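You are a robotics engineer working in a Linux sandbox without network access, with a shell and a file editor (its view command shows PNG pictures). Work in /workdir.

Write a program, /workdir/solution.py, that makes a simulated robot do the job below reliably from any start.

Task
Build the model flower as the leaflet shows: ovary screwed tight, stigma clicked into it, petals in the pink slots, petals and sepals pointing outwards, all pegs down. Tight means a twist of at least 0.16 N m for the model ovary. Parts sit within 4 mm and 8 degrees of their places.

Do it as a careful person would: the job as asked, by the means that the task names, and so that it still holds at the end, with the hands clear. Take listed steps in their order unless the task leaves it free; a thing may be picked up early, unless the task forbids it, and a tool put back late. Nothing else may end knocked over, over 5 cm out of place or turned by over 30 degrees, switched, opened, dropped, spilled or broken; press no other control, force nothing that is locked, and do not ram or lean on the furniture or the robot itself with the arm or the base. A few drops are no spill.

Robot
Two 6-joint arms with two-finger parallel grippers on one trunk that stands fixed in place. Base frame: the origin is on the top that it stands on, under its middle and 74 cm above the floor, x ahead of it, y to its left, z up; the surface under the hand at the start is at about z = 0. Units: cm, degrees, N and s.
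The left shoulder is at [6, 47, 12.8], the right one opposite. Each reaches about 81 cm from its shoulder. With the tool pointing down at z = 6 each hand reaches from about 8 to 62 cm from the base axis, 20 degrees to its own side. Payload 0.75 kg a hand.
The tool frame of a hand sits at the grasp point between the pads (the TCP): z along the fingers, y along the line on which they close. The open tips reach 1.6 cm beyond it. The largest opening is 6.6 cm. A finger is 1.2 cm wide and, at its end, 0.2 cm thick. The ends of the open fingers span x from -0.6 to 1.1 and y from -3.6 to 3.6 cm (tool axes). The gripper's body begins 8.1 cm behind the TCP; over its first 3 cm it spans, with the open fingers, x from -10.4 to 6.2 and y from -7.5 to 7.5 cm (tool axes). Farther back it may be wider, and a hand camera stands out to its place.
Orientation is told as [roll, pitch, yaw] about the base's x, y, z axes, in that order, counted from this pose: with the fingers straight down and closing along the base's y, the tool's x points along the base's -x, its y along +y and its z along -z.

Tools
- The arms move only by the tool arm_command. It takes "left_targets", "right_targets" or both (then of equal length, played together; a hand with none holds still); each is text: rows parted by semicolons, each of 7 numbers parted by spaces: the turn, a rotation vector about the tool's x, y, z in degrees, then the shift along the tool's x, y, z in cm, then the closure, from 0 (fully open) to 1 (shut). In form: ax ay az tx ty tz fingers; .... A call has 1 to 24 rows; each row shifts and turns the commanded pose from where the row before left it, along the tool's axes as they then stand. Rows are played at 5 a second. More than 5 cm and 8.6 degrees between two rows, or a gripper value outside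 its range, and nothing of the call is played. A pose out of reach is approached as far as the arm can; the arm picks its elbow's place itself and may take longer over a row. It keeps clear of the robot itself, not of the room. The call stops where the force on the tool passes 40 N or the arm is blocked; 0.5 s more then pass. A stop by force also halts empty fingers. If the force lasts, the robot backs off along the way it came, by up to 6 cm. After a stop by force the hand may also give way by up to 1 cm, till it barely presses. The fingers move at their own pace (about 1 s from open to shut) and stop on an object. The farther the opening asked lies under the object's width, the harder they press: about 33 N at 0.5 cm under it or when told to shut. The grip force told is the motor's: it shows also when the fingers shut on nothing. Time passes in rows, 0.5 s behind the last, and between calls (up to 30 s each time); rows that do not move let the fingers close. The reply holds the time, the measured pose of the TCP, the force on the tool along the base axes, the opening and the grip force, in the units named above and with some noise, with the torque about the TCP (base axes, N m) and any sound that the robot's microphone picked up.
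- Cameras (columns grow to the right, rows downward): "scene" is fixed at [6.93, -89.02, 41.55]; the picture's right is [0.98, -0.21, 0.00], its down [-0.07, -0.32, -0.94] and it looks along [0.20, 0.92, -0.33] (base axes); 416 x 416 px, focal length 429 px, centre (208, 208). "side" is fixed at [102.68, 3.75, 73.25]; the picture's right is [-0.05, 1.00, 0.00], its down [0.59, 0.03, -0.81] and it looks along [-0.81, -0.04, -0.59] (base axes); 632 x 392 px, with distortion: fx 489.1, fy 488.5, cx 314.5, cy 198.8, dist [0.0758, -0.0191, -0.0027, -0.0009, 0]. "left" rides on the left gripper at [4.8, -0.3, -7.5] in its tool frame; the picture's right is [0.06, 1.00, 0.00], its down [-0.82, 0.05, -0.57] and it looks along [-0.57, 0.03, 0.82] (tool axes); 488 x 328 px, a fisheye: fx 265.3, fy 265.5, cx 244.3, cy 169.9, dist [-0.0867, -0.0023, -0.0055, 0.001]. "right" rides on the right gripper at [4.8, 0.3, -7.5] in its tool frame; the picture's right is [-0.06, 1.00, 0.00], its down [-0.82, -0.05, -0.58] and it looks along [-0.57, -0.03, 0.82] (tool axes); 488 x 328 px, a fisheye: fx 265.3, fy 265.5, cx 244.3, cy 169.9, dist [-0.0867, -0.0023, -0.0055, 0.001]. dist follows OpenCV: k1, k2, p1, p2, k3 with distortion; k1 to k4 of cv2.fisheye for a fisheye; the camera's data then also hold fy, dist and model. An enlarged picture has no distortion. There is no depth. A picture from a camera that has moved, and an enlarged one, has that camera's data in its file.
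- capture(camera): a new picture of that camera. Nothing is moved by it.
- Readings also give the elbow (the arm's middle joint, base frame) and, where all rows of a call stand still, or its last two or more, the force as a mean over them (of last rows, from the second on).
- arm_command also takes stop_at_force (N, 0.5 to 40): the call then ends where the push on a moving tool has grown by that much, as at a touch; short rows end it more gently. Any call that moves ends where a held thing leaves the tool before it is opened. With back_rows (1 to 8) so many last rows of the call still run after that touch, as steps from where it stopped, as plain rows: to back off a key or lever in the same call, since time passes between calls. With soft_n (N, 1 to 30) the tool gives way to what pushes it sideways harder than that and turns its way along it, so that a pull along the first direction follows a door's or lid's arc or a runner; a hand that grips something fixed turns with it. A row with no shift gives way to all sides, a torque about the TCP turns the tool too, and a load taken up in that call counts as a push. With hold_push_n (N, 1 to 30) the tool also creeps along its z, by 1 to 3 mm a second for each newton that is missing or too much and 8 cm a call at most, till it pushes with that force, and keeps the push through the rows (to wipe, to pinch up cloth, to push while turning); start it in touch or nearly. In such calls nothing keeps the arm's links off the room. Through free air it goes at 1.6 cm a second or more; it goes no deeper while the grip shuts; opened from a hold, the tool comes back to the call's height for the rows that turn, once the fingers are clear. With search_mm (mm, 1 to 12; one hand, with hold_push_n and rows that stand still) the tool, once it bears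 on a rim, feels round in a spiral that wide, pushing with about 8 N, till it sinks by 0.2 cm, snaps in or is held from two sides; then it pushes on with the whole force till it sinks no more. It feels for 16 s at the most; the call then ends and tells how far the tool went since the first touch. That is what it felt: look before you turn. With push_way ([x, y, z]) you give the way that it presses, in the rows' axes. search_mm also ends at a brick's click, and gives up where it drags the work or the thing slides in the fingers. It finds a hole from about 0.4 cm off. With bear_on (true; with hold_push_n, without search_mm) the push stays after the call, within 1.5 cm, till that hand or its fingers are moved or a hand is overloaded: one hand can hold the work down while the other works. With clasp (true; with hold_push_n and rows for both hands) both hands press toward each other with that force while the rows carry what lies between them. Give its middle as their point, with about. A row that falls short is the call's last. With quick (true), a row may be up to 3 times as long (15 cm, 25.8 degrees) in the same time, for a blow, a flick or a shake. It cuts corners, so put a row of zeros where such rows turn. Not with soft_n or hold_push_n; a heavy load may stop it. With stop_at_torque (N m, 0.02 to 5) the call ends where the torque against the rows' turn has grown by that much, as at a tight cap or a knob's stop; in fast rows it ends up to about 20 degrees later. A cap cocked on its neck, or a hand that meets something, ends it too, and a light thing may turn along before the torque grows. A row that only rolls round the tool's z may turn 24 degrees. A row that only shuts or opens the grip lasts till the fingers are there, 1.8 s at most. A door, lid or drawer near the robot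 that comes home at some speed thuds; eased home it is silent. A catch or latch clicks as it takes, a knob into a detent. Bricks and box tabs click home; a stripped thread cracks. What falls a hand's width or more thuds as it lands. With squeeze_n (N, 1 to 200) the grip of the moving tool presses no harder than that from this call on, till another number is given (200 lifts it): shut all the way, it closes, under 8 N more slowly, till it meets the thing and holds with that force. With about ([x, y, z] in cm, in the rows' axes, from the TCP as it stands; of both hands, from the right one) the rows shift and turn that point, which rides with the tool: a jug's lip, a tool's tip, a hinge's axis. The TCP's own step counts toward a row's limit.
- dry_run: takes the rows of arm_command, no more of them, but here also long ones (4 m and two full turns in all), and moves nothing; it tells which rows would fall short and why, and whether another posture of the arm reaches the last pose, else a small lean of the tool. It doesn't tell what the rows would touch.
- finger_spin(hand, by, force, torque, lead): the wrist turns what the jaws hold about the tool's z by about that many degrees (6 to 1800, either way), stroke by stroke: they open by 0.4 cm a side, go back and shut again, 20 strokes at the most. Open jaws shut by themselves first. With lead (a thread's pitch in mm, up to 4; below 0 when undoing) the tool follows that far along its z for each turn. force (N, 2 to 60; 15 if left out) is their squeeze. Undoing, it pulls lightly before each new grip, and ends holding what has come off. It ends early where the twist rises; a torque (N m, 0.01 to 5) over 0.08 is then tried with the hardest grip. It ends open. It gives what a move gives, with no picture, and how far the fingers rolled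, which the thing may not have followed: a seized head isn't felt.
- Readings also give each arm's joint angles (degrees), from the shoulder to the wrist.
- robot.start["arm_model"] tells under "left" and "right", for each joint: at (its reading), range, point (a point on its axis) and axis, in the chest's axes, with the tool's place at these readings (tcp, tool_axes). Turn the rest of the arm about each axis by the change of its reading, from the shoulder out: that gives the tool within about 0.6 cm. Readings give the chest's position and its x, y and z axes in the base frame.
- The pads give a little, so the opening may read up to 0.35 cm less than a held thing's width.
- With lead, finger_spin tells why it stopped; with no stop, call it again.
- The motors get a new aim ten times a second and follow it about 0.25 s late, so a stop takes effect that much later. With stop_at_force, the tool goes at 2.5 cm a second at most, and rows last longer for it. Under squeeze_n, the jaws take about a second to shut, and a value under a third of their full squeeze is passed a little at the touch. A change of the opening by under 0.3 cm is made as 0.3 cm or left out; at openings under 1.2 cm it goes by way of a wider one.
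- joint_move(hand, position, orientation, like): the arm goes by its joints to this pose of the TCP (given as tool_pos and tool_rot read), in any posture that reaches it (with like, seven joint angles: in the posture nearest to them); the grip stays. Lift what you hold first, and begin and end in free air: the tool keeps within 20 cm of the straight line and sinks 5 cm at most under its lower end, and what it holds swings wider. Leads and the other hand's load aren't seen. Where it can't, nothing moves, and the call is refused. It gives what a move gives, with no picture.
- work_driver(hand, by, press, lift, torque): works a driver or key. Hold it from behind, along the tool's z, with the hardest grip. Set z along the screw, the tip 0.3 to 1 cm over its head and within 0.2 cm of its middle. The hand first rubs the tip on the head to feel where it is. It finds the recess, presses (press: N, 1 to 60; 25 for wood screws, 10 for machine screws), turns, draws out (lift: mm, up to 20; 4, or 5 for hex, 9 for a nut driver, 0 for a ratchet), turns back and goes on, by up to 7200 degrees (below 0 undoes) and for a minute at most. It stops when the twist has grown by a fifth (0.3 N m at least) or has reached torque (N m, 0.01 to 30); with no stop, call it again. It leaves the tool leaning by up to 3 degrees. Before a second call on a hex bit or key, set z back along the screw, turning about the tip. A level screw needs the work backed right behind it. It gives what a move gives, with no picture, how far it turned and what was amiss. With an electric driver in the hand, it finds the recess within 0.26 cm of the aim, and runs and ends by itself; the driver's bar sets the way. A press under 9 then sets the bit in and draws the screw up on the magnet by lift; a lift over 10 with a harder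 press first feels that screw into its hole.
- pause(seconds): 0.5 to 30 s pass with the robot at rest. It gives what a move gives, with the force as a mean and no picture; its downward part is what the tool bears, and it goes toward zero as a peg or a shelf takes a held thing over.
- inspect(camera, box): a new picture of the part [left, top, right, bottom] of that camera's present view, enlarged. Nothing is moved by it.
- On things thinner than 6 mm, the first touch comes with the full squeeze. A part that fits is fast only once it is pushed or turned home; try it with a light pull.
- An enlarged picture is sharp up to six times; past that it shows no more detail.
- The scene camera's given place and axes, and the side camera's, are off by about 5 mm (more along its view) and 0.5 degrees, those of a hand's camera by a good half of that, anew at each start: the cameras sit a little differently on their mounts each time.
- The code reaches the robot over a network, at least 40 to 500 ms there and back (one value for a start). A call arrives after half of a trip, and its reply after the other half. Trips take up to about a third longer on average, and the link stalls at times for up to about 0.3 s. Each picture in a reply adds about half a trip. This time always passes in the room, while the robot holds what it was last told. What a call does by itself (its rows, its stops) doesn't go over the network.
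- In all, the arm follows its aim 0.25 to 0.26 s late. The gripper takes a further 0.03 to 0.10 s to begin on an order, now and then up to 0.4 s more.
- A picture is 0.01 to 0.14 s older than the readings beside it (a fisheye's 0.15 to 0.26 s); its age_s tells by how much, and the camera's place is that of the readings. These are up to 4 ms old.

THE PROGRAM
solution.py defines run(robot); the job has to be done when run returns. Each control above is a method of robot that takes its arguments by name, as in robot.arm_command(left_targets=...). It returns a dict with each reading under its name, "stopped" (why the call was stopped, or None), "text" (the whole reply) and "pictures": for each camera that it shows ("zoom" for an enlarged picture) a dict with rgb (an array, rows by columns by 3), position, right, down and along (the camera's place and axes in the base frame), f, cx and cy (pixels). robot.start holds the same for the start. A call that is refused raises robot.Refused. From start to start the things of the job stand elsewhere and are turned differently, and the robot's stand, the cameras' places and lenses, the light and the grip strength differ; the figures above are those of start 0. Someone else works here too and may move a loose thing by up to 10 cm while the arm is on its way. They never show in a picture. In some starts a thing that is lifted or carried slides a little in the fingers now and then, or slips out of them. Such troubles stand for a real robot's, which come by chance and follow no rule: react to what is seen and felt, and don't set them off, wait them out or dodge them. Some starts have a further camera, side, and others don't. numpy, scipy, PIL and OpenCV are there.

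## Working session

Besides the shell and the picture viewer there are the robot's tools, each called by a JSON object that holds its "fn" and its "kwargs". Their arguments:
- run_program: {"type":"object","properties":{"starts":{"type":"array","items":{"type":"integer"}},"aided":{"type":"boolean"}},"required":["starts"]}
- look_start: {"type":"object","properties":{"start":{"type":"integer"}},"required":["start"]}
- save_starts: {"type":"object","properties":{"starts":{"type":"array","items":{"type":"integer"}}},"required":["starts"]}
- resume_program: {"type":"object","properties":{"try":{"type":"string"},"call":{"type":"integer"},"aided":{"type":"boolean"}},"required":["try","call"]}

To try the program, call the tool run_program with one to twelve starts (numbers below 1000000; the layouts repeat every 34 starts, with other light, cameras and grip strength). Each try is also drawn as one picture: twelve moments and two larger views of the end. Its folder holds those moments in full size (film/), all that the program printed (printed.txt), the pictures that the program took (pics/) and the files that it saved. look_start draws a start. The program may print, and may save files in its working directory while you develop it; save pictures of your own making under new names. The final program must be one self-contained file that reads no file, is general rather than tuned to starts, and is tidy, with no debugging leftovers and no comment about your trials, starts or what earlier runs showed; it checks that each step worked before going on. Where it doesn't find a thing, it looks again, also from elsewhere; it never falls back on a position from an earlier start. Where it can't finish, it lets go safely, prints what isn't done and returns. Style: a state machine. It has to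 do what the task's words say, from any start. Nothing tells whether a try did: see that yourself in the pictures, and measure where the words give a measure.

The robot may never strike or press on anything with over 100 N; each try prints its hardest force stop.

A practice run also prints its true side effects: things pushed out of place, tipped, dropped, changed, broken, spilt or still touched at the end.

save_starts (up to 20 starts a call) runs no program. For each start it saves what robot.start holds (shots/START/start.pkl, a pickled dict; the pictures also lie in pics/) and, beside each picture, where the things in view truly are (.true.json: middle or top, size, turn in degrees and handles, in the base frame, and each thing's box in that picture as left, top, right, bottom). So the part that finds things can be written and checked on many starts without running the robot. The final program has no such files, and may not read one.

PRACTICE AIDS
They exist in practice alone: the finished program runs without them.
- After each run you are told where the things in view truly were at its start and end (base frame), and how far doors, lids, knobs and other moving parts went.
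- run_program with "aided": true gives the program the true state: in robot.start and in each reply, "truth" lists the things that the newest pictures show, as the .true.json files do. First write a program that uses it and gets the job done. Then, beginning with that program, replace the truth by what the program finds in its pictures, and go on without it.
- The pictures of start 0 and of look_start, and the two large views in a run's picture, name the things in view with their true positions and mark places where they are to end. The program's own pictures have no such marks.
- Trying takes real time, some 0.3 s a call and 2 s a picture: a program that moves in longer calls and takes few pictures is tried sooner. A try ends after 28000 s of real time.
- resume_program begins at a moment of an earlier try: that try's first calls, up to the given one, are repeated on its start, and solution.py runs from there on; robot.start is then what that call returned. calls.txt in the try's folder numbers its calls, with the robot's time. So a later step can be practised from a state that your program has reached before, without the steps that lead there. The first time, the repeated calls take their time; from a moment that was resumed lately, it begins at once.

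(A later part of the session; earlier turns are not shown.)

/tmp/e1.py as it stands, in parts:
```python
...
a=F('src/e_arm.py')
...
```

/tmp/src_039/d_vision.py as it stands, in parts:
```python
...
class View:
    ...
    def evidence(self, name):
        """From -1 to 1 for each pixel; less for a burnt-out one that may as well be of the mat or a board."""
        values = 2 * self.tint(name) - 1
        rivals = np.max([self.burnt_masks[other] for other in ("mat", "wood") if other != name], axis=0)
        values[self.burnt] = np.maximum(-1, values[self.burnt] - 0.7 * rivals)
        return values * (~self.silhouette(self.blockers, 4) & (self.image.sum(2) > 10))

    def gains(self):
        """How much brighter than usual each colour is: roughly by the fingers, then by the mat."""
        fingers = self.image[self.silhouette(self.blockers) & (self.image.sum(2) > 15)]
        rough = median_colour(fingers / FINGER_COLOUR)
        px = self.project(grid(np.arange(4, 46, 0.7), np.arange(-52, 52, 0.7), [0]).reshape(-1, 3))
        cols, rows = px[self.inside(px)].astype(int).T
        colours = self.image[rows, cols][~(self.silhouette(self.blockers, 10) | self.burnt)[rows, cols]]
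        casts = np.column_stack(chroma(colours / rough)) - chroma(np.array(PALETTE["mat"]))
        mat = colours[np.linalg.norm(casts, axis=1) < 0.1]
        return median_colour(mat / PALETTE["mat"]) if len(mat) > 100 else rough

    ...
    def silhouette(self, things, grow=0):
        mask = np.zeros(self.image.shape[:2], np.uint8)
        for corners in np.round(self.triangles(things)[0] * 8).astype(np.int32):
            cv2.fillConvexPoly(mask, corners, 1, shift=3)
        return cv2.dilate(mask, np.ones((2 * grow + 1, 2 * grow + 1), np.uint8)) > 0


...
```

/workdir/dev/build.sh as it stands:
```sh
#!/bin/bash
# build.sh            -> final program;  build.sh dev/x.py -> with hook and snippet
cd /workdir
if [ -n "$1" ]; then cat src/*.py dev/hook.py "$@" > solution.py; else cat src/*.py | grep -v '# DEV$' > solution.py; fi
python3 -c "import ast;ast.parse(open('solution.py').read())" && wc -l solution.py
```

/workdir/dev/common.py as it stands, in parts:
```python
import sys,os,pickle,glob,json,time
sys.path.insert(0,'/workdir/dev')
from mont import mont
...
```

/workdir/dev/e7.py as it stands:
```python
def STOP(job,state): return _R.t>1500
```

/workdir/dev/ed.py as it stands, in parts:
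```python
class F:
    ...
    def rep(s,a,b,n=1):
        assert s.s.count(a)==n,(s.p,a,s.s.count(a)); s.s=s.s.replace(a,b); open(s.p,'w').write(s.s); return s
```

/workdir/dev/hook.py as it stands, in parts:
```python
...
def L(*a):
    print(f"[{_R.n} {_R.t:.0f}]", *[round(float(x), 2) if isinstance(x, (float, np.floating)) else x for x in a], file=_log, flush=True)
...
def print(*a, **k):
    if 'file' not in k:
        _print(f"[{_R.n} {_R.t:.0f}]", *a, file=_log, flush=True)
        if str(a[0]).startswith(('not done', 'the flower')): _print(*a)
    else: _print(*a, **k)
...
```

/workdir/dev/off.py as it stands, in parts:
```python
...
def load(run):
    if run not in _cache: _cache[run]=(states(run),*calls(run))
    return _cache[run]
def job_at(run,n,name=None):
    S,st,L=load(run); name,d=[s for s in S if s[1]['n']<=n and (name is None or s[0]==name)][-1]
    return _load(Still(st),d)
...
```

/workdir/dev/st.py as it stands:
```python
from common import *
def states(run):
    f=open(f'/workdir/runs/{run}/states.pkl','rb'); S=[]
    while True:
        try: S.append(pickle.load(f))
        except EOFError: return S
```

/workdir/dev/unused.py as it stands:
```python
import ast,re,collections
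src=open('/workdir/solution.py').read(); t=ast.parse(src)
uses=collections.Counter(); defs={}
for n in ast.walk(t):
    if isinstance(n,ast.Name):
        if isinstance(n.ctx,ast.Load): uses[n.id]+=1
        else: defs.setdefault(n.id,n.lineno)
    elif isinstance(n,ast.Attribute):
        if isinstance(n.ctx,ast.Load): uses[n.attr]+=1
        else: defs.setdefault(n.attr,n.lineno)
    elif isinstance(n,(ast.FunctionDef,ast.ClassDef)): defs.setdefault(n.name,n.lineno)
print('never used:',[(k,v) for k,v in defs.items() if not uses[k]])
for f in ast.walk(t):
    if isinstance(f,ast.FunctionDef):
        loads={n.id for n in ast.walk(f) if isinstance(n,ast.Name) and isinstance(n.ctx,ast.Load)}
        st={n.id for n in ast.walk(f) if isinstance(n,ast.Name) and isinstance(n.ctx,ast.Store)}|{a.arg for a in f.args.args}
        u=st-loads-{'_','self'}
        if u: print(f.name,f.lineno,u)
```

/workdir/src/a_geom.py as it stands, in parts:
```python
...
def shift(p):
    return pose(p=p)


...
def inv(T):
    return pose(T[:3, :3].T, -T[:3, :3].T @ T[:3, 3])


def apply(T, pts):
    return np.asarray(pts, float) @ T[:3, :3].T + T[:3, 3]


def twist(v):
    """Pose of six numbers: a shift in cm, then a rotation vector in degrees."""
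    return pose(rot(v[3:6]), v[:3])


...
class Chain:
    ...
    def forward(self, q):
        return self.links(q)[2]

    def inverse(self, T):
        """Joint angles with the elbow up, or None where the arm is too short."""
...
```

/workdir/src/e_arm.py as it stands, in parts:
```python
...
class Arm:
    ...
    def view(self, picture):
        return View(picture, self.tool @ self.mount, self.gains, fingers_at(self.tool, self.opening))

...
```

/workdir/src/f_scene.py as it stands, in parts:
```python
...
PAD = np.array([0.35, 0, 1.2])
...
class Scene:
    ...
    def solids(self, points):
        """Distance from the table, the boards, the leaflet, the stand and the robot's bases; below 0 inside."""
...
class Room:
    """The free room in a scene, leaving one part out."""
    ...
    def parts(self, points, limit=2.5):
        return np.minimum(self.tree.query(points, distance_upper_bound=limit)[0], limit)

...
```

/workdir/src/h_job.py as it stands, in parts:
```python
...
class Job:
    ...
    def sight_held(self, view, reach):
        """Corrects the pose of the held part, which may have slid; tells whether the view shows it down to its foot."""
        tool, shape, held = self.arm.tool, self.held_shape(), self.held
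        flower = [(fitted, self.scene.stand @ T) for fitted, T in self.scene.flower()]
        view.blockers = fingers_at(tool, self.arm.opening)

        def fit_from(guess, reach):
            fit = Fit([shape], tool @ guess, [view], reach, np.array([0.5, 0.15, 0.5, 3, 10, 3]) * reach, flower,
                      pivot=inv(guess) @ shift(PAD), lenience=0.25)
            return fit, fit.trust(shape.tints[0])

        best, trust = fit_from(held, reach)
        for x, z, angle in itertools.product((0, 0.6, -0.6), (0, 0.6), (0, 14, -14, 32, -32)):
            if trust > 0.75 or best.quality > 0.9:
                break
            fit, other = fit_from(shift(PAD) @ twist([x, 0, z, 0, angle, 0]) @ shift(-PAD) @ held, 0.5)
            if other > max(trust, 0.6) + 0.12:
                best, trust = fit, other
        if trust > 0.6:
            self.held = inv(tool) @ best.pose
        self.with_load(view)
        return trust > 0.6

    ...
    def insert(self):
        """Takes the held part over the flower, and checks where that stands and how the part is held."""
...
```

```bash
cd /workdir && python3 - <<'E'
import sys; sys.path.insert(0,'/workdir/dev')
from ed import F
F('src/d_vision.py').rep('''    def gains(self):
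        """How much brighter''','''    def cover(self, shape, T):
        """How much of a shape's tints the picture shows where that shape would be."""
        return np.max([self.evidence(name) for name in set(shape.tints)], axis=0)[self.silhouette([(shape, T)])].sum()

    def gains(self):
        """How much brighter''')
F('src/h_job.py').rep('''            if other > max(trust, 0.6) + 0.12:
''','''            if other > max(trust, 0.6) + 0.12 and view.cover(shape, fit.pose) > 0.75 * view.cover(shape, best.pose):
''')
E
awk 'length>120' src/*.py; cat src/f_scene.py | sed -n 150,273p; cat dev/common.py | head -30
```

```text
        """Notes a part that was found at this pose, as fitted if that is one of the free seats."""
        seat = next((seat for seat in self.free_seats(kind) if kind.sits(T, self.stand @ seat)), None)
        if seat is None:
            self.loose.append(Part(kind, self.settled(kind, T)))
        else:
            self.fitted.append(Part(kind, seat))

    def flower(self, without=None):
        """The fitted parts as posed shapes in the disc's axes."""
        return [(part.kind.shape, part.pose) for part in self.fitted if part is not without]

    def things(self, without=None):
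        """The posed shapes that may hide something."""
        return [*((shape, self.stand) for shape in (DISC, MARKS, FOOT)), *((BOARD, T) for T in self.boards),
                *((shape, self.stand @ T) for shape, T in self.flower(without)),
                *((part.kind.shape, part.pose) for part in self.loose if part is not without)]

    def top(self):
        """The height of the flower as it is now."""
        return DISC_LEVEL + max([1.3, *(apply(T, shape.vertices)[:, 2].max() for shape, T in self.flower())])

    def solids(self, points):
        """Distance from the table, the boards, the leaflet, the stand and the robot's bases; below 0 inside."""
        found = points[:, 2]
        boxes = [(T, (11.5, 13, BOARD_LEVEL)) for T in (T @ shift(-BOARD_LEVEL * EZ) for T in self.boards)]
        if self.leaflet is not None:
            boxes.append((self.leaflet @ LEAFLET_TILT @ shift([0.5, 0, 15]), (0.7, 21.3, 15.5)))
        for T, half in boxes:
            beyond = np.abs(apply(inv(T), points)) - half
            found = np.minimum(found, np.linalg.norm(np.maximum(beyond, 0), axis=1) + np.minimum(beyond.max(1), 0))
        drums = [(np.zeros(2), 5.6, -9, 9.0), (np.zeros(2), 2.6, -9, 99)]
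        for arm in self.arms:
            drums += [(arm.chain.shoulder[:2], 10.7, -9, 9.0), (arm.chain.shoulder[:2], 6.5, -9, 32)]
        if self.stand is not None:
            drums += [(self.stand[:2, 3], 7.1, DISC_LEVEL - 2, DISC_LEVEL), (self.stand[:2, 3], 7.5, -9, 2.2),
                      (self.stand[:2, 3], 1.2, -9, DISC_LEVEL)]
        for (x, y), radius, low, high in drums:
            aside = np.hypot(points[:, 0] - x, points[:, 1] - y) - radius
            above = np.abs(points[:, 2] - (low + high) / 2) - (high - low) / 2
            distance = np.hypot(np.maximum(aside, 0), np.maximum(above, 0)) + np.minimum(np.maximum(aside, above), 0)
            found = np.minimum(found, distance)
        return found

    def search(self, kind, views, without=None):
        """A search for parts that distrusts poses in which they would reach into something solid."""
        def oddness(T):
            return 0 if T[2, 2] > 0.97 else 0.3 * max(0, -self.solids(apply(T, kind.coarse)).min() - 0.5)

        return Search(kind.looks, views, self.things(without), oddness)

    def settled(self, kind, T):
        """A measured pose, moved up or down onto what the part rests on."""
        for board in self.boards:
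            x, y, z = apply(inv(board), T[:3, 3])
            if abs(x) < 10.8 and abs(y) < 12.3 and abs(z) < 0.7 and T[2, 2] > 0.97:
                return kind.tidy(shift(-z * EZ) @ T)
        rises = np.arange(0, 0.71, 0.05)
        sunk = [max(0, -self.solids(apply(T, kind.cloud) + rise * EZ).min()) + 0.6 * rise for rise in rises]
        return kind.tidy(shift(rises[np.argmin(sunk)] * EZ) @ T)


class Room:
    """The free room in a scene, leaving one part out."""

    def __init__(self, scene, without=None):
        self.scene = scene
        clouds = [apply(part.pose, part.kind.cloud) for part in scene.loose if part is not without]
        clouds += [apply(scene.stand @ part.pose, part.kind.cloud) for part in scene.fitted if part is not without]
        self.tree = cKDTree(np.vstack([[(0, 0, -9)], *clouds]), balanced_tree=False)

    def parts(self, points, limit=2.5):
        return np.minimum(self.tree.query(points, distance_upper_bound=limit)[0], limit)

    def around(self, points, limit=2.5):
        return np.minimum(self.parts(points, limit), self.scene.solids(points))

    def for_hand(self, *stages):
        """The least room round the hand at some stages, each a pose of the tool and an opening."""
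        points = np.vstack([apply(tool, FINE_HAND.at(opening)) for tool, opening in stages])
        room = np.minimum(self.parts(points), self.scene.solids(points + GRAZE * EZ))
        return (room.reshape(len(stages), -1) - FINE_HAND.pads).min()

    def along(self, arm, path, load):
        """How much more room there is along a path of joint angles than is wanted; less is wanted at its ends."""
        steps = np.vstack([np.linspace(a, b, int(np.abs(b - a)[:3].max() / 2 + np.abs(b - a).max() / 12) + 2)
                           for a, b in zip(path, path[1:])])
        body = np.vstack([COARSE_HAND.at(arm.opening), load])
        points = np.array([apply(arm.chain.forward(q), body) for q in steps])
        from_ends = np.minimum(*(np.linalg.norm(points - points[k], axis=2) for k in (0, -1)))
        room = self.around(points.reshape(-1, 3), 3.5).reshape(from_ends.shape)
        other = next(other for other in self.scene.arms if other is not arm)
        _, wrist, tool = other.chain.links(other.joints)
        for point, radius in ((wrist, 5), (apply(tool, [-2, 0, -10]), 9), (tool[:3, 3], 4)):
            room = np.minimum(room, np.linalg.norm(points - point, axis=2) - radius)
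        wanted = np.minimum(3.0, 0.8 * np.minimum(room[0], room[-1]) + 0.2 * from_ends)
        return (room - wanted).min()

    def route(self, arm, goal, load=np.zeros((0, 3))):
        """Joint angles that lead to the goal, over the things in the way."""
        options = []
        for level in (0, 12, 17, 22, 26, 30, 35):
            ends = [raised(arm, q, load, level) for q in (arm.joints, goal)]
            path = [q for q in ends if q is not None] + [goal]
            options.append((self.along(arm, [arm.joints, *path], load), path))
            if options[-1][0] >= 0:
                break
        return max(options, key=lambda option: option[0])[1]


def raised(arm, q, load, level):
    """Joint angles that lift the hand and its load to this level, or None if they are above it."""
    T = arm.chain.forward(q)
    rise = level - apply(T, np.vstack([COARSE_HAND.points, load]))[:, 2].min()
    return within_reach(arm, shift(rise * EZ) @ T) if rise > 1 else None


def within_reach(arm, T):
    """Joint angles for this pose, with the hand leaning out as far as it takes to get there."""
    outward = unit((T[:3, 3] - arm.chain.shoulder) * [1, 1, 0])
    for lean in (0, 6, 12, 20, 30, 45):
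        q = arm.solve(pose(rot(lean * np.cross(outward, EZ)) @ T[:3, :3], T[:3, 3]))
        if q is not None:
            return q
    return None
import sys,os,pickle,glob,json,time
sys.path.insert(0,'/workdir/dev')
from mont import mont
for _f in sorted(glob.glob('/workdir/src/*.py')): exec(compile(open(_f).read(),_f,'exec'))
np.set_printoptions(precision=3,suppress=True,linewidth=170)
DOWN=np.diag([-1.,1,-1])
def campose(p): 
    U,_,V=np.linalg.svd(np.column_stack([p['right'],p['down'],p['along']])); return pose(U@V,p['position'])
def toolcam(st,h):
    m=st['arm_model'][h]; U,_,V=np.linalg.svd(np.array(m['tool_axes']).T)
    return inv(pose(U@V,np.array(m['tcp'])+st['chest position']))@campose(st['pictures'][h])
def save(name,rgb): cv2.imwrite('/workdir/view/'+name+'.png',np.ascontiguousarray(rgb[...,::-1]))
def calls(run):
    f=open(f'/workdir/runs/{run}/calls.pkl','rb'); st=pickle.load(f); L=[]
    while True:
        try: L.append(pickle.load(f))
        except EOFError: return st,L
class Still:
    def __init__(s,st): s.start=st
def shots(run):
    """yield (arm, call name, picture) with the arm at its state"""
    st,L=calls(run); A={h:Arm(Still(st),h) for h in HANDS}
    for n,kw,o in L:
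        if n in('capture','inspect'):
            p=list(o['pictures'].values())[0]; yield A[kw['camera']],n,(p if n=='inspect' else straightened(p)),st
        elif isinstance(o,dict) and 'left_tool_pos' in o:
            for a in A.values(): a.note(o)
def overlay(v,things,others=(),text='',crop=None):
    im=np.clip(v.image,0,255).astype(np.uint8)[...,::-1].copy(); hid=v.triangles([*others,*v.blockers]); P=[]
    for S,T in things:
```

```bash
cd /workdir/dev && cat > t72.py <<'E'
import sys; sys.path.insert(0,'/workdir/dev')
from off import *
run='040_start193'; S,st,L=load(run)
for n,true in ((300,-31.3),(338,0),(338,14),(338,28)):
    j=job_at(run,n,'lay_down'); a=j.arm; kw=L[n][1]; rows=np.array([[float(v) for v in r.split()] for r in kw['left_targets'].split(';')])
    print(n,true,'stand',j.scene.stand[:3,3].round(1),kw.keys())
    held=shift(PAD)@twist([0,0,0,0,true,0])@shift(-PAD)@j.held
    T=a.chain.forward(a.aim); room=Room(j.scene); D=inv(T)@a.tool
    for k,r in enumerate(rows):
        T=T@twist([*r[3:6],*r[:3]]); q=a.chain.inverse(T); W=a.chain.forward(q+a.joints-a.aim) if q is not None else T@D
        P=apply(W@held,j.plan.part.kind.cloud)
        print('  ',k+1,W[:3,3].round(1),'step %.1f %.0f'%(np.linalg.norm(r[3:6]),np.linalg.norm(r[:3])),'parts %.1f solids %.1f'%(room.parts(P,9).min(),j.scene.solids(P).min()),'tip',P[np.argmax(np.linalg.norm(P-W[:3,3],axis=1))].round(1)) if true in(-31.3,0) or k>9 else 0
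E
python3 t72.py
```

```text
300 -31.3 stand [36.3 -3.2 11.1] dict_keys(['left_targets', 'quick'])
   1 [40.2 -6.3 21.5] step 0.8 1 parts 4.8 solids 6.5 tip [ 47.9 -11.7  24.1]
   2 [39.  -6.7 24. ] step 2.8 4 parts 6.0 solids 9.0 tip [ 46.3 -12.6  26.5]
   3 [35.8 -7.8 23.4] step 3.4 13 parts 5.5 solids 8.4 tip [ 41.6 -15.4  25.3]
   4 [32.6 -8.7 23. ] step 3.4 13 parts 6.0 solids 8.0 tip [ 36.6 -17.5  24.5]
   5 [29.3 -9.5 22.8] step 3.3 13 parts 5.1 solids 8.1 tip [ 31.2 -19.   23.9]
   6 [ 26.1 -10.1  22.8] step 3.3 13 parts 6.1 solids 9.2 tip [ 25.7 -19.8  23.8]
   7 [ 22.9 -10.5  22.9] step 3.2 13 parts 8.0 solids 11.0 tip [ 20.3 -19.8  24. ]
   8 [ 19.7 -10.7  23.1] step 3.2 13 parts 9.0 solids 13.4 tip [ 15.  -19.1  24.5]
   9 [ 16.6 -10.7  23.5] step 3.1 13 parts 9.0 solids 14.0 tip [ 10.1 -17.8  25.2]
   10 [ 13.6 -10.5  24.1] step 3.0 13 parts 9.0 solids 10.7 tip [  5.7 -15.9  26.2]
   11 [ 12.5 -11.1  19.9] step 4.4 5 parts 9.0 solids 10.1 tip [  4.2 -15.8  22.2]
   12 [ 12.5 -11.2  13.2] step 6.7 2 parts 9.0 solids 8.8 tip [  4.2 -15.9  15.4]
   13 [ 12.4 -10.4   8.4] step 4.9 2 parts 9.0 solids 4.6 tip [  4.1 -15.2  10.4]
   14 [12.3 -9.9  6.7] step 1.8 1 parts 9.0 solids 2.9 tip [  4.  -14.7   8.6]
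   15 [12.3 -9.9  6.7] step 0.0 0 parts 9.0 solids 2.9 tip [  4.  -14.7   8.6]
   16 [12.3 -9.9  6.7] step 0.0 0 parts 9.0 solids 2.9 tip [  4.  -14.7   8.6]
338 0 stand [36.3 -3.2 11.1] dict_keys(['left_targets', 'quick'])
   1 [40.  -5.7 21.7] step 1.2 1 parts 4.5 solids 6.8 tip [ 47.8 -11.1  21.7]
   2 [38.5 -5.9 24.5] step 3.1 5 parts 6.1 solids 9.5 tip [ 46.6 -10.8  24.2]
   3 [34.8 -6.  25.3] step 3.7 13 parts 6.8 solids 10.4 tip [43.6 -9.4 24.3]
   4 [31.3 -6.2 25.2] step 3.5 13 parts 7.4 solids 10.3 tip [40.4 -8.  23.2]
   5 [27.9 -6.1 25.1] step 3.4 13 parts 6.4 solids 10.6 tip [36.9 -6.3 22.2]
   6 [24.4 -5.9 25.1] step 3.4 13 parts 6.3 solids 9.8 tip [32.9 -4.3 21.2]
   7 [21.1 -5.3 25.1] step 3.4 13 parts 7.9 solids 9.1 tip [28.7 -2.2 20.5]
   8 [17.8 -4.6 25.2] step 3.3 13 parts 8.7 solids 10.2 tip [24.3 -0.  20.1]
   9 [14.7 -3.7 25.4] step 3.3 13 parts 9.0 solids 11.7 tip [19.7  2.2 19.9]
   10 [14.  -4.3 19.1] step 6.4 7 parts 8.2 solids 10.4 tip [18.6  2.4 14.2]
   11 [14.4 -4.2 12.2] step 6.9 7 parts 7.4 solids 7.9 tip [18.8  3.1  8.1]
   12 [14.3 -3.5  7.3] step 5.0 5 parts 8.1 solids 3.5 tip [18.7  4.1  3.8]
   13 [14.3 -3.2  5.4] step 1.9 2 parts 8.2 solids 1.7 tip [18.6  4.6  2.2]
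   14 [14.3 -3.2  5.4] step 0.0 0 parts 8.2 solids 1.7 tip [18.6  4.6  2.2]
   15 [14.3 -3.2  5.4] step 0.0 0 parts 8.2 solids 1.7 tip [18.6  4.6  2.2]
338 14 stand [36.3 -3.2 11.1] dict_keys(['left_targets', 'quick'])
   11 [14.4 -4.2 12.2] step 6.9 7 parts 8.4 solids 5.9 tip [18.4  2.2  6.1]
   12 [14.3 -3.5  7.3] step 5.0 5 parts 7.8 solids 1.5 tip [18.3  3.4  1.7]
   13 [14.3 -3.2  5.4] step 1.9 2 parts 7.9 solids -0.2 tip [18.2  4.   0.1]
   14 [14.3 -3.2  5.4] step 0.0 0 parts 7.9 solids -0.2 tip [18.2  4.   0.1]
   15 [14.3 -3.2  5.4] step 0.0 0 parts 7.9 solids -0.2 tip [18.2  4.   0.1]
338 28 stand [36.3 -3.2 11.1] dict_keys(['left_targets', 'quick'])
   11 [14.4 -4.2 12.2] step 6.9 7 parts 9.0 solids 4.2 tip [17.8  1.   4.4]
   12 [14.3 -3.5  7.3] step 5.0 5 parts 7.6 solids -0.3 tip [17.6  2.3 -0.1]
   13 [14.3 -3.2  5.4] step 1.9 2 parts 7.7 solids -2.0 tip [17.5  2.9 -1.8]
   14 [14.3 -3.2  5.4] step 0.0 0 parts 7.7 solids -2.0 tip [17.5  2.9 -1.8]
   15 [14.3 -3.2  5.4] step 0.0 0 parts 7.7 solids -2.0 tip [17.5  2.9 -1.8]
```

```bash
cd /workdir && dev/build.sh && python3 dev/unused.py; dev/build.sh dev/e7.py
```

```text
2153 solution.py
never used: [('__init__', 118), ('_', 638)]
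2282 solution.py
```

{"fn": "run_program", "kwargs": {"starts": [185,204,206,213,219,220,222,227,228,235,236,237]}}

```text
start 185: the program ran to its end; ended at 682 s after 496 calls; force stops 0; side effects: none; picture: runs/041_start185/film.png
truly, at the start (base frame, cm): flower model stand middle [27.6, -3.3, 6.3], turned 85.0 degrees; model petal middle [21.3, 37.9, 1.4], turned -91.0 degrees; model sepal middle [27.5, -21.1, 2.0], turned -93.0 degrees; model stamen middle [42.9, -21.9, 4.8], turned -93.0 degrees; model petal middle [27.4, 29.8, 2.8], turned -88.0 degrees; model sepal middle [27.2, -26.1, 2.0], turned -93.0 degrees; model stamen middle [42.6, -26.9, 4.8], turned -93.0 degrees; model petal middle [27.3, 18.2, 1.4], turned 26.0 degrees; model sepal middle [27.0, -31.1, 2.0], turned -93.0 degrees; model stamen middle [42.4, -31.9, 4.8], turned -93.0 degrees; model petal middle [38.1, 38.7, 2.8], turned -88.0 degrees; model sepal middle [26.7, -36.1, 2.0], turned -93.0 degrees; model stamen middle [42.1, -36.9, 4.8], turned -93.0 degrees; model petal middle [38.4, 30.2, 2.8], turned -88.0 degrees; model sepal middle [26.5, -41.1, 2.0], turned -93.0 degrees; model stamen middle [41.9, -41.9, 4.8], turned -93.0 degrees
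truly, at the end (base frame, cm): flower model stand middle [27.6, -3.3, 6.3], turned 85.0 degrees; model petal middle [35.3, 1.3, 12.2], turned -59.0 degrees; model sepal middle [30.9, 4.4, 11.4], turned -23.0 degrees; model stamen middle [30.9, -3.5, 14.2], turned 22.0 degrees; model petal middle [24.1, -11.5, 12.2], turned 157.0 degrees; model sepal middle [20.5, -7.5, 11.4], turned 121.0 degrees; model stamen middle [28.4, -6.5, 14.2], turned 163.0 degrees; model petal middle [25.6, 5.4, 12.2], turned 13.0 degrees; model sepal middle [29.5, -11.3, 11.4], turned -167.0 degrees; model stamen middle [28.9, -0.2, 14.2], turned -131.0 degrees; model petal middle [18.7, -2.5, 12.2], turned 85.0 degrees; model sepal middle [35.9, -4.0, 11.4], turned -95.0 degrees; model stamen middle [24.8, -5.0, 14.2], turned -62.0 degrees; model petal middle [34.3, -9.1, 12.2], turned -131.0 degrees; model sepal middle [21.3, 2.2, 11.4], turned 49.0 degrees; model stamen middle [25.1, -1.1, 14.2], turned -13.0 degrees
the flower is built
t 682.4 calls 496 pics 122

start 204: the program ran to its end; ended at 1050 s after 522 calls; force stops 0; side effects: none; picture: runs/041_start204/film.png
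truly, at the start (base frame, cm): flower model stand middle [39.6, -4.7, 6.3], turned -78.0 degrees; model petal middle [23.1, 39.8, 1.4], turned 166.0 degrees; model sepal middle [26.1, -21.5, 2.0], turned -90.0 degrees; model stamen middle [41.5, -21.5, 4.8], turned -90.0 degrees; model petal middle [26.9, 26.7, 2.8], turned -85.0 degrees; model sepal middle [26.1, -26.5, 2.0], turned -90.0 degrees; model stamen middle [41.5, -26.5, 4.8], turned -90.0 degrees; model petal middle [27.6, 18.1, 2.8], turned -85.0 degrees; model sepal middle [23.1, -31.8, 1.9], turned -87.0 degrees; model stamen middle [41.5, -31.5, 4.8], turned -90.0 degrees; model petal middle [35.6, 39.2, 1.4], turned 146.0 degrees; model sepal middle [26.1, -36.5, 2.0], turned -90.0 degrees; model stamen middle [41.5, -36.5, 4.8], turned -90.0 degrees; model petal middle [37.8, 27.7, 2.8], turned -85.0 degrees; model sepal middle [26.1, -41.5, 2.0], turned -90.0 degrees; model stamen middle [41.5, -41.5, 4.8], turned -90.0 degrees
truly, at the end (base frame, cm): flower model stand middle [39.6, -4.7, 6.3], turned -78.0 degrees; model petal middle [44.1, -12.4, 12.2], turned -150.0 degrees; model sepal middle [45.2, 1.4, 11.4], turned -42.0 degrees; model stamen middle [38.0, -1.8, 14.2], turned -167.0 degrees; model petal middle [40.5, 4.2, 12.2], turned -6.0 degrees; model sepal middle [47.2, -8.1, 11.4], turned -114.0 degrees; model stamen middle [39.2, -7.9, 14.2], turned -126.0 degrees; model petal middle [31.5, -1.0, 12.2], turned 66.0 degrees; model sepal middle [31.5, -6.3, 11.4], turned 102.0 degrees; model stamen middle [41.8, -2.2, 14.2], turned -161.0 degrees; model petal middle [48.3, -2.8, 12.2], turned -78.0 degrees; model sepal middle [35.5, 2.5, 11.4], turned 30.0 degrees; model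 stamen middle [36.4, -5.3, 14.2], turned -169.0 degrees; model petal middle [33.6, -11.3, 12.2], turned 138.0 degrees; model sepal middle [38.7, -12.9, 11.4], turned 174.0 degrees; model stamen middle [42.6, -6.0, 14.2], turned 155.0 degrees
the flower is built
t 1050.0 calls 522 pics 125

start 206: the program ran to its end; ended at 776 s after 513 calls; force stops 0; side effects: none; picture: runs/041_start206/film.png
truly, at the start (base frame, cm): flower model stand middle [28.3, 1.1, 6.3], turned -132.0 degrees; model petal middle [27.5, 37.1, 2.8], turned -90.0 degrees; model sepal middle [27.3, -18.6, 2.0], turned -92.0 degrees; model stamen middle [42.7, -19.2, 4.8], turned -92.0 degrees; model petal middle [27.5, 28.5, 2.8], turned -90.0 degrees; model sepal middle [27.2, -23.6, 2.0], turned -92.0 degrees; model stamen middle [42.6, -24.2, 4.8], turned -92.0 degrees; model petal middle [27.5, 19.9, 2.8], turned -90.0 degrees; model sepal middle [18.0, -28.6, 0.9], turned 179.0 degrees; model stamen middle [42.4, -29.2, 4.8], turned -92.0 degrees; model petal middle [38.5, 37.1, 2.8], turned -90.0 degrees; model sepal middle [26.8, -33.6, 2.0], turned -92.0 degrees; model stamen middle [42.2, -34.2, 4.8], turned -92.0 degrees; model petal middle [38.5, 28.5, 2.8], turned -90.0 degrees; model sepal middle [45.7, -41.2, 1.5], turned 88.0 degrees; model stamen middle [42.0, -39.2, 4.8], turned -92.0 degrees
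truly, at the end (base frame, cm): flower model stand middle [28.2, 1.1, 6.3], turned -133.0 degrees; model petal middle [26.4, 9.9, 12.3], turned 11.0 degrees; model sepal middle [36.4, 0.1, 11.4], turned -97.0 degrees; model stamen middle [29.6, 4.1, 14.2], turned -115.0 degrees; model petal middle [34.7, -5.0, 12.2], turned -133.0 degrees; model sepal middle [29.8, -7.0, 11.4], turned -169.0 degrees; model stamen middle [25.3, -0.5, 14.2], turned -122.0 degrees; model petal middle [36.0, 5.4, 12.2], turned -61.0 degrees; model sepal middle [31.7, 8.6, 11.4], turned -25.0 degrees; model stamen middle [25.8, 3.3, 14.2], turned 14.0 degrees; model petal middle [19.3, 2.1, 12.2], turned 83.0 degrees; model sepal middle [22.1, 6.7, 11.4], turned 47.0 degrees; model stamen middle [31.5, 0.7, 14.2], turned -59.0 degrees; model petal middle [24.5, -7.0, 12.2], turned 155.0 degrees; model sepal middle [20.9, -2.9, 11.4], turned 119.0 degrees; model stamen middle [28.9, -2.1, 14.2], turned -51.0 degrees
the flower is built
t 775.4 calls 513 pics 127

start 213: the program ran to its end; ended at 808 s after 521 calls; force stops 0; side effects: none; picture: runs/041_start213/film.png
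truly, at the start (base frame, cm): flower model stand middle [35.4, -2.7, 6.3], turned -117.0 degrees; model petal middle [22.4, 40.2, 1.4], turned 146.0 degrees; model sepal middle [26.1, -21.5, 2.0], turned -90.0 degrees; model stamen middle [41.5, -21.5, 4.8], turned -90.0 degrees; model petal middle [25.1, 29.2, 2.8], turned -87.0 degrees; model sepal middle [26.1, -26.5, 2.0], turned -90.0 degrees; model stamen middle [41.5, -26.5, 4.8], turned -90.0 degrees; model petal middle [27.5, 17.0, 1.4], turned -49.0 degrees; model sepal middle [26.1, -31.5, 2.0], turned -90.0 degrees; model stamen middle [41.5, -31.5, 4.8], turned -90.0 degrees; model petal middle [35.6, 38.4, 2.8], turned -87.0 degrees; model sepal middle [16.9, -30.4, 0.9], turned -100.0 degrees; model stamen middle [41.5, -36.5, 4.8], turned -90.0 degrees; model petal middle [36.0, 29.8, 2.8], turned -87.0 degrees; model sepal middle [26.1, -41.5, 2.0], turned -90.0 degrees; model stamen middle [41.5, -41.5, 4.8], turned -90.0 degrees
truly, at the end (base frame, cm): flower model stand middle [35.4, -2.7, 6.3], turned -117.0 degrees; model petal middle [34.1, -11.6, 12.2], turned 171.0 degrees; model sepal middle [28.0, 1.0, 11.4], turned 63.0 degrees; model stamen middle [33.1, -5.1, 14.2], turned -60.0 degrees; model petal middle [26.6, -4.1, 12.2], turned 99.0 degrees; model sepal middle [29.6, -8.6, 11.4], turned 135.0 degrees; model stamen middle [32.5, -1.2, 14.2], turned -173.0 degrees; model petal middle [43.4, -6.8, 12.2], turned -117.0 degrees; model sepal middle [43.6, -1.4, 11.4], turned -81.0 degrees; model stamen middle [38.7, -2.2, 14.2], turned -153.0 degrees; model petal middle [41.8, 3.6, 12.2], turned -45.0 degrees; model sepal middle [36.7, 5.5, 11.4], turned -9.0 degrees; model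 stamen middle [36.0, 0.5, 14.2], turned 66.0 degrees; model petal middle [31.4, 5.2, 12.2], turned 27.0 degrees; model sepal middle [39.2, -10.1, 11.4], turned -153.0 degrees; model stamen middle [37.0, -5.7, 14.2], turned -3.0 degrees
the flower is built
t 807.6 calls 521 pics 126

start 219: the program ran to its end; ended at 740 s after 477 calls; force stops 0; side effects: none; picture: runs/041_start219/film.png
truly, at the start (base frame, cm): flower model stand middle [27.6, -3.3, 6.3], turned 85.0 degrees; model petal middle [21.3, 37.9, 1.4], turned -91.0 degrees; model sepal middle [27.5, -21.1, 2.0], turned -93.0 degrees; model stamen middle [42.9, -21.9, 4.8], turned -93.0 degrees; model petal middle [27.4, 29.8, 2.8], turned -88.0 degrees; model sepal middle [27.2, -26.1, 2.0], turned -93.0 degrees; model stamen middle [42.6, -26.9, 4.8], turned -93.0 degrees; model petal middle [27.3, 18.2, 1.4], turned 26.0 degrees; model sepal middle [27.0, -31.1, 2.0], turned -93.0 degrees; model stamen middle [42.4, -31.9, 4.8], turned -93.0 degrees; model petal middle [38.1, 38.7, 2.8], turned -88.0 degrees; model sepal middle [26.7, -36.1, 2.0], turned -93.0 degrees; model stamen middle [42.1, -36.9, 4.8], turned -93.0 degrees; model petal middle [38.4, 30.2, 2.8], turned -88.0 degrees; model sepal middle [26.5, -41.1, 2.0], turned -93.0 degrees; model stamen middle [41.9, -41.9, 4.8], turned -93.0 degrees
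truly, at the end (base frame, cm): flower model stand middle [27.6, -3.3, 6.3], turned 85.0 degrees; model petal middle [35.3, 1.3, 12.2], turned -59.0 degrees; model sepal middle [20.5, -7.5, 11.4], turned 121.0 degrees; model stamen middle [25.1, -1.1, 14.2], turned 30.0 degrees; model petal middle [34.3, -9.1, 12.2], turned -131.0 degrees; model sepal middle [30.8, 4.4, 11.4], turned -23.0 degrees; model stamen middle [28.3, -6.5, 14.2], turned -52.0 degrees; model petal middle [25.6, 5.4, 12.2], turned 13.0 degrees; model sepal middle [29.5, -11.3, 11.4], turned -167.0 degrees; model stamen middle [24.7, -5.0, 14.2], turned -18.0 degrees; model petal middle [18.7, -2.5, 12.2], turned 85.0 degrees; model sepal middle [35.9, -4.0, 11.4], turned -95.0 degrees; model stamen middle [30.9, -3.5, 14.2], turned 81.0 degrees; model petal middle [24.1, -11.5, 12.2], turned 157.0 degrees; model sepal middle [21.4, 2.2, 11.4], turned 49.0 degrees; model stamen middle [28.9, -0.2, 14.2], turned -117.0 degrees
the flower is built
t 740.0 calls 477 pics 124

start 220: the program ran to its end; ended at 713 s after 494 calls; force stops 0; side effects: none; picture: runs/041_start220/film.png
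truly, at the start (base frame, cm): flower model stand middle [28.2, 6.7, 6.3], turned 126.0 degrees; model petal middle [23.6, 42.9, 2.8], turned -88.0 degrees; model sepal middle [17.7, -13.8, 1.9], turned -96.0 degrees; model stamen middle [36.5, -16.5, 4.8], turned -90.0 degrees; model petal middle [23.8, 34.3, 2.8], turned -88.0 degrees; model sepal middle [21.1, -21.5, 2.0], turned -90.0 degrees; model stamen middle [36.5, -21.5, 4.8], turned -90.0 degrees; model petal middle [24.1, 25.7, 2.8], turned -88.0 degrees; model sepal middle [10.0, -22.6, 0.9], turned -58.0 degrees; model stamen middle [36.5, -26.5, 4.8], turned -90.0 degrees; model petal middle [34.6, 43.2, 2.8], turned -88.0 degrees; model sepal middle [21.1, -31.5, 2.0], turned -90.0 degrees; model stamen middle [36.5, -31.5, 4.8], turned -90.0 degrees; model petal middle [34.8, 34.6, 2.8], turned -88.0 degrees; model sepal middle [21.1, -36.5, 2.0], turned -90.0 degrees; model stamen middle [36.5, -36.5, 4.8], turned -90.0 degrees
truly, at the end (base frame, cm): flower model stand middle [28.2, 6.7, 6.3], turned 126.0 degrees; model petal middle [20.9, 11.8, 12.2], turned 54.0 degrees; model sepal middle [25.6, 14.5, 11.4], turned 18.0 degrees; model stamen middle [27.2, 3.5, 14.2], turned 45.0 degrees; model petal middle [30.9, 15.2, 12.2], turned -18.0 degrees; model sepal middle [34.9, 1.9, 11.4], turned -126.0 degrees; model stamen middle [24.9, 6.6, 14.2], turned 17.0 degrees; model petal middle [37.1, 6.7, 12.2], turned -90.0 degrees; model sepal middle [34.9, 11.6, 11.4], turned -54.0 degrees; model stamen middle [30.9, 4.8, 14.2], turned 113.0 degrees; model petal middle [31.0, -1.8, 12.2], turned -162.0 degrees; model sepal middle [25.7, -1.2, 11.4], turned 162.0 degrees; model stamen middle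 [27.2, 9.8, 14.2], turned 137.0 degrees; model petal middle [21.0, 1.3, 12.2], turned 126.0 degrees; model sepal middle [19.9, 6.6, 11.4], turned 90.0 degrees; model stamen middle [30.8, 8.7, 14.2], turned 158.0 degrees
the flower is built
t 712.7 calls 494 pics 120

start 222: the program ran to its end; ended at 884 s after 509 calls; force stops 0; side effects: none; picture: runs/041_start222/film.png
truly, at the start (base frame, cm): flower model stand middle [34.2, -1.6, 6.3], turned 167.0 degrees; model petal middle [21.7, 39.3, 0.5], turned 89.0 degrees; model sepal middle [33.4, -19.3, 2.0], turned -175.0 degrees; model stamen middle [41.5, -21.5, 4.8], turned -90.0 degrees; model petal middle [27.8, 25.1, 2.8], turned -87.0 degrees; model sepal middle [26.1, -26.5, 2.0], turned -90.0 degrees; model stamen middle [41.5, -26.5, 4.8], turned -90.0 degrees; model petal middle [28.3, 16.5, 2.8], turned -87.0 degrees; model sepal middle [12.3, -27.3, 0.9], turned 5.0 degrees; model stamen middle [41.5, -31.5, 4.8], turned -90.0 degrees; model petal middle [38.3, 34.3, 2.8], turned -87.0 degrees; model sepal middle [26.1, -36.5, 2.0], turned -90.0 degrees; model stamen middle [41.5, -36.5, 4.8], turned -90.0 degrees; model petal middle [38.8, 25.7, 2.8], turned -87.0 degrees; model sepal middle [26.1, -41.5, 2.0], turned -90.0 degrees; model stamen middle [41.5, -41.5, 4.8], turned -90.0 degrees
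truly, at the end (base frame, cm): flower model stand middle [34.1, -1.5, 6.3], turned 163.0 degrees; model petal middle [31.6, -10.0, 12.2], turned 163.0 degrees; model sepal middle [27.5, -6.5, 11.4], turned 127.0 degrees; model stamen middle [35.2, -4.6, 14.2], turned 94.0 degrees; model petal middle [31.2, 7.0, 12.2], turned 19.0 degrees; model sepal middle [42.4, -1.3, 11.4], turned -89.0 degrees; model stamen middle [35.1, 1.7, 14.2], turned 147.0 degrees; model petal middle [41.2, 4.0, 12.2], turned -53.0 degrees; model sepal middle [36.5, 6.5, 11.4], turned -17.0 degrees; model stamen middle [31.5, -3.5, 14.2], turned -22.0 degrees; model petal middle [25.2, -1.7, 12.2], turned 91.0 degrees; model sepal middle [27.3, 3.2, 11.4], turned 55.0 degrees; model stamen middle [37.4, -1.4, 14.2], turned 60.0 degrees; model petal middle [41.5, -6.6, 12.2], turned -125.0 degrees; model sepal middle [36.9, -9.3, 11.4], turned -161.0 degrees; model stamen middle [31.4, 0.4, 14.2], turned 175.0 degrees
the flower is built
t 883.3 calls 509 pics 122

start 227: the program ran to its end; ended at 854 s after 560 calls; force stops 0; side effects: none; picture: runs/041_start227/film.png
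truly, at the start (base frame, cm): flower model stand middle [35.8, -3.2, 6.3], turned -53.0 degrees; model petal middle [27.2, 36.7, 2.8], turned -89.0 degrees; model sepal middle [32.0, -18.8, 1.9], turned 165.0 degrees; model stamen middle [43.3, -22.5, 4.8], turned -95.0 degrees; model petal middle [27.3, 28.1, 2.8], turned -89.0 degrees; model sepal middle [27.5, -26.1, 2.0], turned -95.0 degrees; model stamen middle [42.9, -27.4, 4.8], turned -95.0 degrees; model petal middle [27.4, 19.5, 2.8], turned -89.0 degrees; model sepal middle [9.9, -27.1, 0.9], turned -19.0 degrees; model stamen middle [42.5, -32.4, 4.8], turned -95.0 degrees; model petal middle [38.3, 36.8, 2.8], turned -89.0 degrees; model sepal middle [26.7, -36.1, 2.0], turned -95.0 degrees; model stamen middle [42.0, -37.4, 4.8], turned -95.0 degrees; model petal middle [44.5, 27.1, 1.4], turned 78.0 degrees; model sepal middle [26.2, -41.0, 2.0], turned -95.0 degrees; model stamen middle [41.6, -42.4, 4.8], turned -95.0 degrees
truly, at the end (base frame, cm): flower model stand middle [35.8, -3.2, 6.3], turned -53.0 degrees; model petal middle [32.8, 5.2, 12.2], turned 19.0 degrees; model sepal middle [29.1, -8.2, 11.4], turned 127.0 degrees; model stamen middle [39.1, -3.2, 14.2], turned 114.0 degrees; model petal middle [33.1, -11.8, 12.2], turned 163.0 degrees; model sepal middle [44.0, -3.1, 11.4], turned -89.0 degrees; model stamen middle [36.7, -0.1, 14.2], turned 37.0 degrees; model petal middle [43.1, -8.3, 12.2], turned -125.0 degrees; model sepal middle [38.2, 4.7, 11.4], turned -17.0 degrees; model stamen middle [33.1, -5.2, 14.2], turned -134.0 degrees; model petal middle [26.8, -3.4, 12.2], turned 91.0 degrees; model sepal middle [29.0, 1.6, 11.4], turned 55.0 degrees; model stamen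 middle [33.0, -1.3, 14.2], turned 110.0 degrees; model petal middle [42.9, 2.2, 12.2], turned -53.0 degrees; model sepal middle [38.4, -11.1, 11.4], turned -161.0 degrees; model stamen middle [36.9, -6.4, 14.2], turned -121.0 degrees
the flower is built
t 854.0 calls 560 pics 132

start 228: the program ran to its end; ended at 869 s after 545 calls; force stops 0; side effects: none; picture: runs/041_start228/film.png
truly, at the start (base frame, cm): flower model stand middle [26.9, 1.5, 6.3], turned 127.0 degrees; model petal middle [19.9, 42.0, 0.5], turned 149.0 degrees; model sepal middle [26.1, -21.5, 2.0], turned -90.0 degrees; model stamen middle [41.5, -21.5, 4.8], turned -90.0 degrees; model petal middle [28.7, 29.7, 2.8], turned -87.0 degrees; model sepal middle [26.1, -26.5, 2.0], turned -90.0 degrees; model stamen middle [41.5, -26.5, 4.8], turned -90.0 degrees; model petal middle [29.2, 21.1, 2.8], turned -87.0 degrees; model sepal middle [26.1, -31.5, 2.0], turned -90.0 degrees; model stamen middle [41.5, -31.5, 4.8], turned -90.0 degrees; model petal middle [39.2, 38.9, 2.8], turned -87.0 degrees; model sepal middle [26.1, -36.5, 2.0], turned -90.0 degrees; model stamen middle [41.5, -36.5, 4.8], turned -90.0 degrees; model petal middle [39.7, 30.3, 2.8], turned -87.0 degrees; model sepal middle [26.1, -41.5, 2.0], turned -90.0 degrees; model stamen middle [41.5, -41.5, 4.8], turned -90.0 degrees
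truly, at the end (base frame, cm): flower model stand middle [26.9, 1.5, 6.3], turned 127.0 degrees; model petal middle [19.6, 6.7, 12.2], turned 55.0 degrees; model sepal middle [24.3, 9.4, 11.4], turned 19.0 degrees; model stamen middle [29.6, 3.5, 14.2], turned -143.0 degrees; model petal middle [35.8, 1.6, 12.2], turned -89.0 degrees; model sepal middle [33.6, 6.5, 11.4], turned -53.0 degrees; model stamen middle [29.6, -0.3, 14.2], turned -7.0 degrees; model petal middle [19.7, -3.8, 12.2], turned 127.0 degrees; model sepal middle [24.4, -6.4, 11.4], turned 163.0 degrees; model stamen middle [25.8, 4.7, 14.2], turned -43.0 degrees; model petal middle [29.6, 10.0, 12.2], turned -17.0 degrees; model sepal middle [33.7, -3.2, 11.4], turned -125.0 degrees; model stamen middle [23.6, 1.5, 14.2], turned 60.0 degrees; model petal middle [29.7, -6.9, 12.2], turned -161.0 degrees; model sepal middle [18.6, 1.5, 11.4], turned 91.0 degrees; model stamen middle [25.9, -1.6, 14.2], turned 42.0 degrees
the flower is built
t 868.4 calls 545 pics 134

start 235: the program ran to its end; ended at 866 s after 548 calls; force stops 0; side effects: none; picture: runs/041_start235/film.png
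truly, at the start (base frame, cm): flower model stand middle [32.3, -1.9, 6.3], turned -6.0 degrees; model petal middle [26.6, 34.0, 2.8], turned -85.0 degrees; model sepal middle [26.6, -20.7, 2.0], turned -91.0 degrees; model stamen middle [42.1, -20.9, 4.8], turned -91.0 degrees; model petal middle [27.4, 25.5, 2.8], turned -85.0 degrees; model sepal middle [26.6, -25.7, 2.0], turned -91.0 degrees; model stamen middle [42.0, -25.9, 4.8], turned -91.0 degrees; model petal middle [28.1, 16.9, 2.8], turned -85.0 degrees; model sepal middle [9.2, -26.5, 0.9], turned 88.0 degrees; model stamen middle [41.9, -30.9, 4.8], turned -91.0 degrees; model petal middle [37.6, 35.0, 2.8], turned -85.0 degrees; model sepal middle [12.8, -33.6, 0.9], turned 77.0 degrees; model stamen middle [41.8, -35.9, 4.8], turned -91.0 degrees; model petal middle [38.3, 26.4, 2.8], turned -85.0 degrees; model sepal middle [26.4, -40.7, 2.0], turned -91.0 degrees; model stamen middle [41.8, -40.9, 4.8], turned -91.0 degrees
truly, at the end (base frame, cm): flower model stand middle [32.0, -2.0, 6.3], turned -10.0 degrees; model petal middle [24.1, 2.2, 12.2], turned 62.0 degrees; model sepal middle [28.4, 5.5, 11.4], turned 26.0 degrees; model stamen middle [35.0, -3.5, 14.2], turned -45.0 degrees; model petal middle [33.6, 6.8, 12.2], turned -10.0 degrees; model sepal middle [39.4, -5.8, 11.4], turned -118.0 degrees; model stamen middle [34.4, 0.3, 14.2], turned 59.0 degrees; model petal middle [25.7, -8.2, 12.2], turned 134.0 degrees; model sepal middle [38.0, 3.8, 11.4], turned -46.0 degrees; model stamen middle [28.8, -2.4, 14.2], turned -113.0 degrees; model petal middle [40.9, -0.7, 12.2], turned -82.0 degrees; model sepal middle [30.6, -10.1, 11.4], turned 170.0 degrees; model stamen middle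 [30.6, 1.0, 14.2], turned 114.0 degrees; model petal middle [36.0, -10.0, 12.2], turned -154.0 degrees; model sepal middle [23.8, -3.1, 11.4], turned 98.0 degrees; model stamen middle [31.5, -5.2, 14.2], turned -86.0 degrees
the flower is built
t 866.1 calls 548 pics 135

start 236: the program ran to its end; ended at 1022 s after 729 calls; force stops 0; side effects: none; picture: runs/041_start236/film.png
truly, at the start (base frame, cm): flower model stand middle [34.6, -7.4, 6.3], turned -168.0 degrees; model petal middle [24.5, 28.3, 2.8], turned -72.0 degrees; model sepal middle [22.1, -24.5, 1.9], turned -64.0 degrees; model stamen middle [41.5, -26.5, 4.8], turned -90.0 degrees; model petal middle [27.1, 20.1, 2.8], turned -72.0 degrees; model sepal middle [26.1, -31.5, 2.0], turned -90.0 degrees; model stamen middle [41.5, -31.5, 4.8], turned -90.0 degrees; model petal middle [29.7, 12.0, 2.8], turned -72.0 degrees; model sepal middle [13.0, -33.2, 0.9], turned 128.0 degrees; model stamen middle [41.5, -36.5, 4.8], turned -90.0 degrees; model petal middle [38.2, 35.5, 1.4], turned -179.0 degrees; model sepal middle [26.1, -41.5, 2.0], turned -90.0 degrees; model stamen middle [41.5, -41.5, 4.8], turned -90.0 degrees; model petal middle [37.6, 23.5, 2.8], turned -72.0 degrees; model sepal middle [26.1, -46.5, 2.0], turned -90.0 degrees; model stamen middle [41.5, -46.5, 4.8], turned -90.0 degrees
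truly, at the end (base frame, cm): flower model stand middle [34.6, -6.9, 6.3], turned -165.0 degrees; model petal middle [36.8, -15.5, 12.2], turned -165.0 degrees; model sepal middle [32.5, 1.1, 11.4], turned 15.0 degrees; model stamen middle [37.2, -8.9, 14.2], turned 157.0 degrees; model petal middle [37.9, 1.4, 12.2], turned -21.0 degrees; model sepal middle [41.0, -12.2, 11.4], turned -129.0 degrees; model stamen middle [37.4, -5.1, 14.2], turned 64.0 degrees; model petal middle [27.1, -11.7, 12.2], turned 123.0 degrees; model sepal middle [31.5, -14.6, 11.4], turned 158.0 degrees; model stamen middle [33.4, -10.0, 14.2], turned 129.0 degrees; model petal middle [43.5, -7.4, 12.2], turned -94.0 degrees; model sepal middle [41.6, -2.4, 11.4], turned -58.0 degrees; model stamen middle [33.8, -3.7, 14.2], turned -154.0 degrees; model petal middle [27.7, -1.2, 12.2], turned 50.0 degrees; model sepal middle [26.3, -6.3, 11.4], turned 87.0 degrees; model stamen middle [31.3, -6.7, 14.2], turned -138.0 degrees
the flower is built
t 1021.4 calls 729 pics 152

start 237: the program ran to its end; ended at 1020 s after 638 calls; force stops 0; side effects: none; picture: runs/041_start237/film.png
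truly, at the start (base frame, cm): flower model stand middle [33.8, 6.9, 6.3], turned -47.0 degrees; model petal middle [23.9, 48.2, 0.5], turned 81.0 degrees; model sepal middle [26.3, -13.6, 2.0], turned -88.0 degrees; model stamen middle [41.7, -13.2, 4.8], turned -88.0 degrees; model petal middle [27.4, 33.5, 2.8], turned -90.0 degrees; model sepal middle [26.4, -18.6, 2.0], turned -88.0 degrees; model stamen middle [41.8, -18.2, 4.8], turned -88.0 degrees; model petal middle [27.4, 24.9, 2.8], turned -90.0 degrees; model sepal middle [26.6, -23.6, 2.0], turned -88.0 degrees; model stamen middle [42.0, -23.2, 4.8], turned -88.0 degrees; model petal middle [38.4, 42.1, 2.8], turned -90.0 degrees; model sepal middle [15.8, -23.8, 0.9], turned -170.0 degrees; model stamen middle [42.1, -28.2, 4.8], turned -88.0 degrees; model petal middle [38.4, 33.5, 2.8], turned -90.0 degrees; model sepal middle [27.3, -35.6, 2.0], turned -5.0 degrees; model stamen middle [42.3, -33.2, 4.8], turned -88.0 degrees
truly, at the end (base frame, cm): flower model stand middle [33.8, 6.9, 6.3], turned -47.0 degrees; model petal middle [24.9, 5.8, 12.2], turned 97.0 degrees; model sepal middle [35.4, 15.0, 11.4], turned -11.0 degrees; model stamen middle [35.1, 3.9, 14.2], turned 70.0 degrees; model petal middle [30.1, 15.0, 12.2], turned 25.0 degrees; model sepal middle [26.5, 10.9, 11.4], turned 61.0 degrees; model stamen middle [34.4, 10.1, 14.2], turned 19.0 degrees; model petal middle [41.6, 2.5, 12.2], turned -119.0 degrees; model sepal middle [42.0, 7.8, 11.4], turned -83.0 degrees; model stamen middle [30.9, 8.5, 14.2], turned 157.0 degrees; model petal middle [32.0, -1.9, 12.2], turned 169.0 degrees; model sepal middle [27.7, 1.3, 11.4], turned 133.0 degrees; model stamen middle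 [31.3, 4.6, 14.2], turned -30.0 degrees; model petal middle [40.4, 12.9, 12.2], turned -47.0 degrees; model sepal middle [37.2, -0.7, 11.4], turned -155.0 degrees; model stamen middle [37.0, 7.2, 14.2], turned -4.0 degrees
the flower is built
t 1019.7 calls 638 pics 147
```

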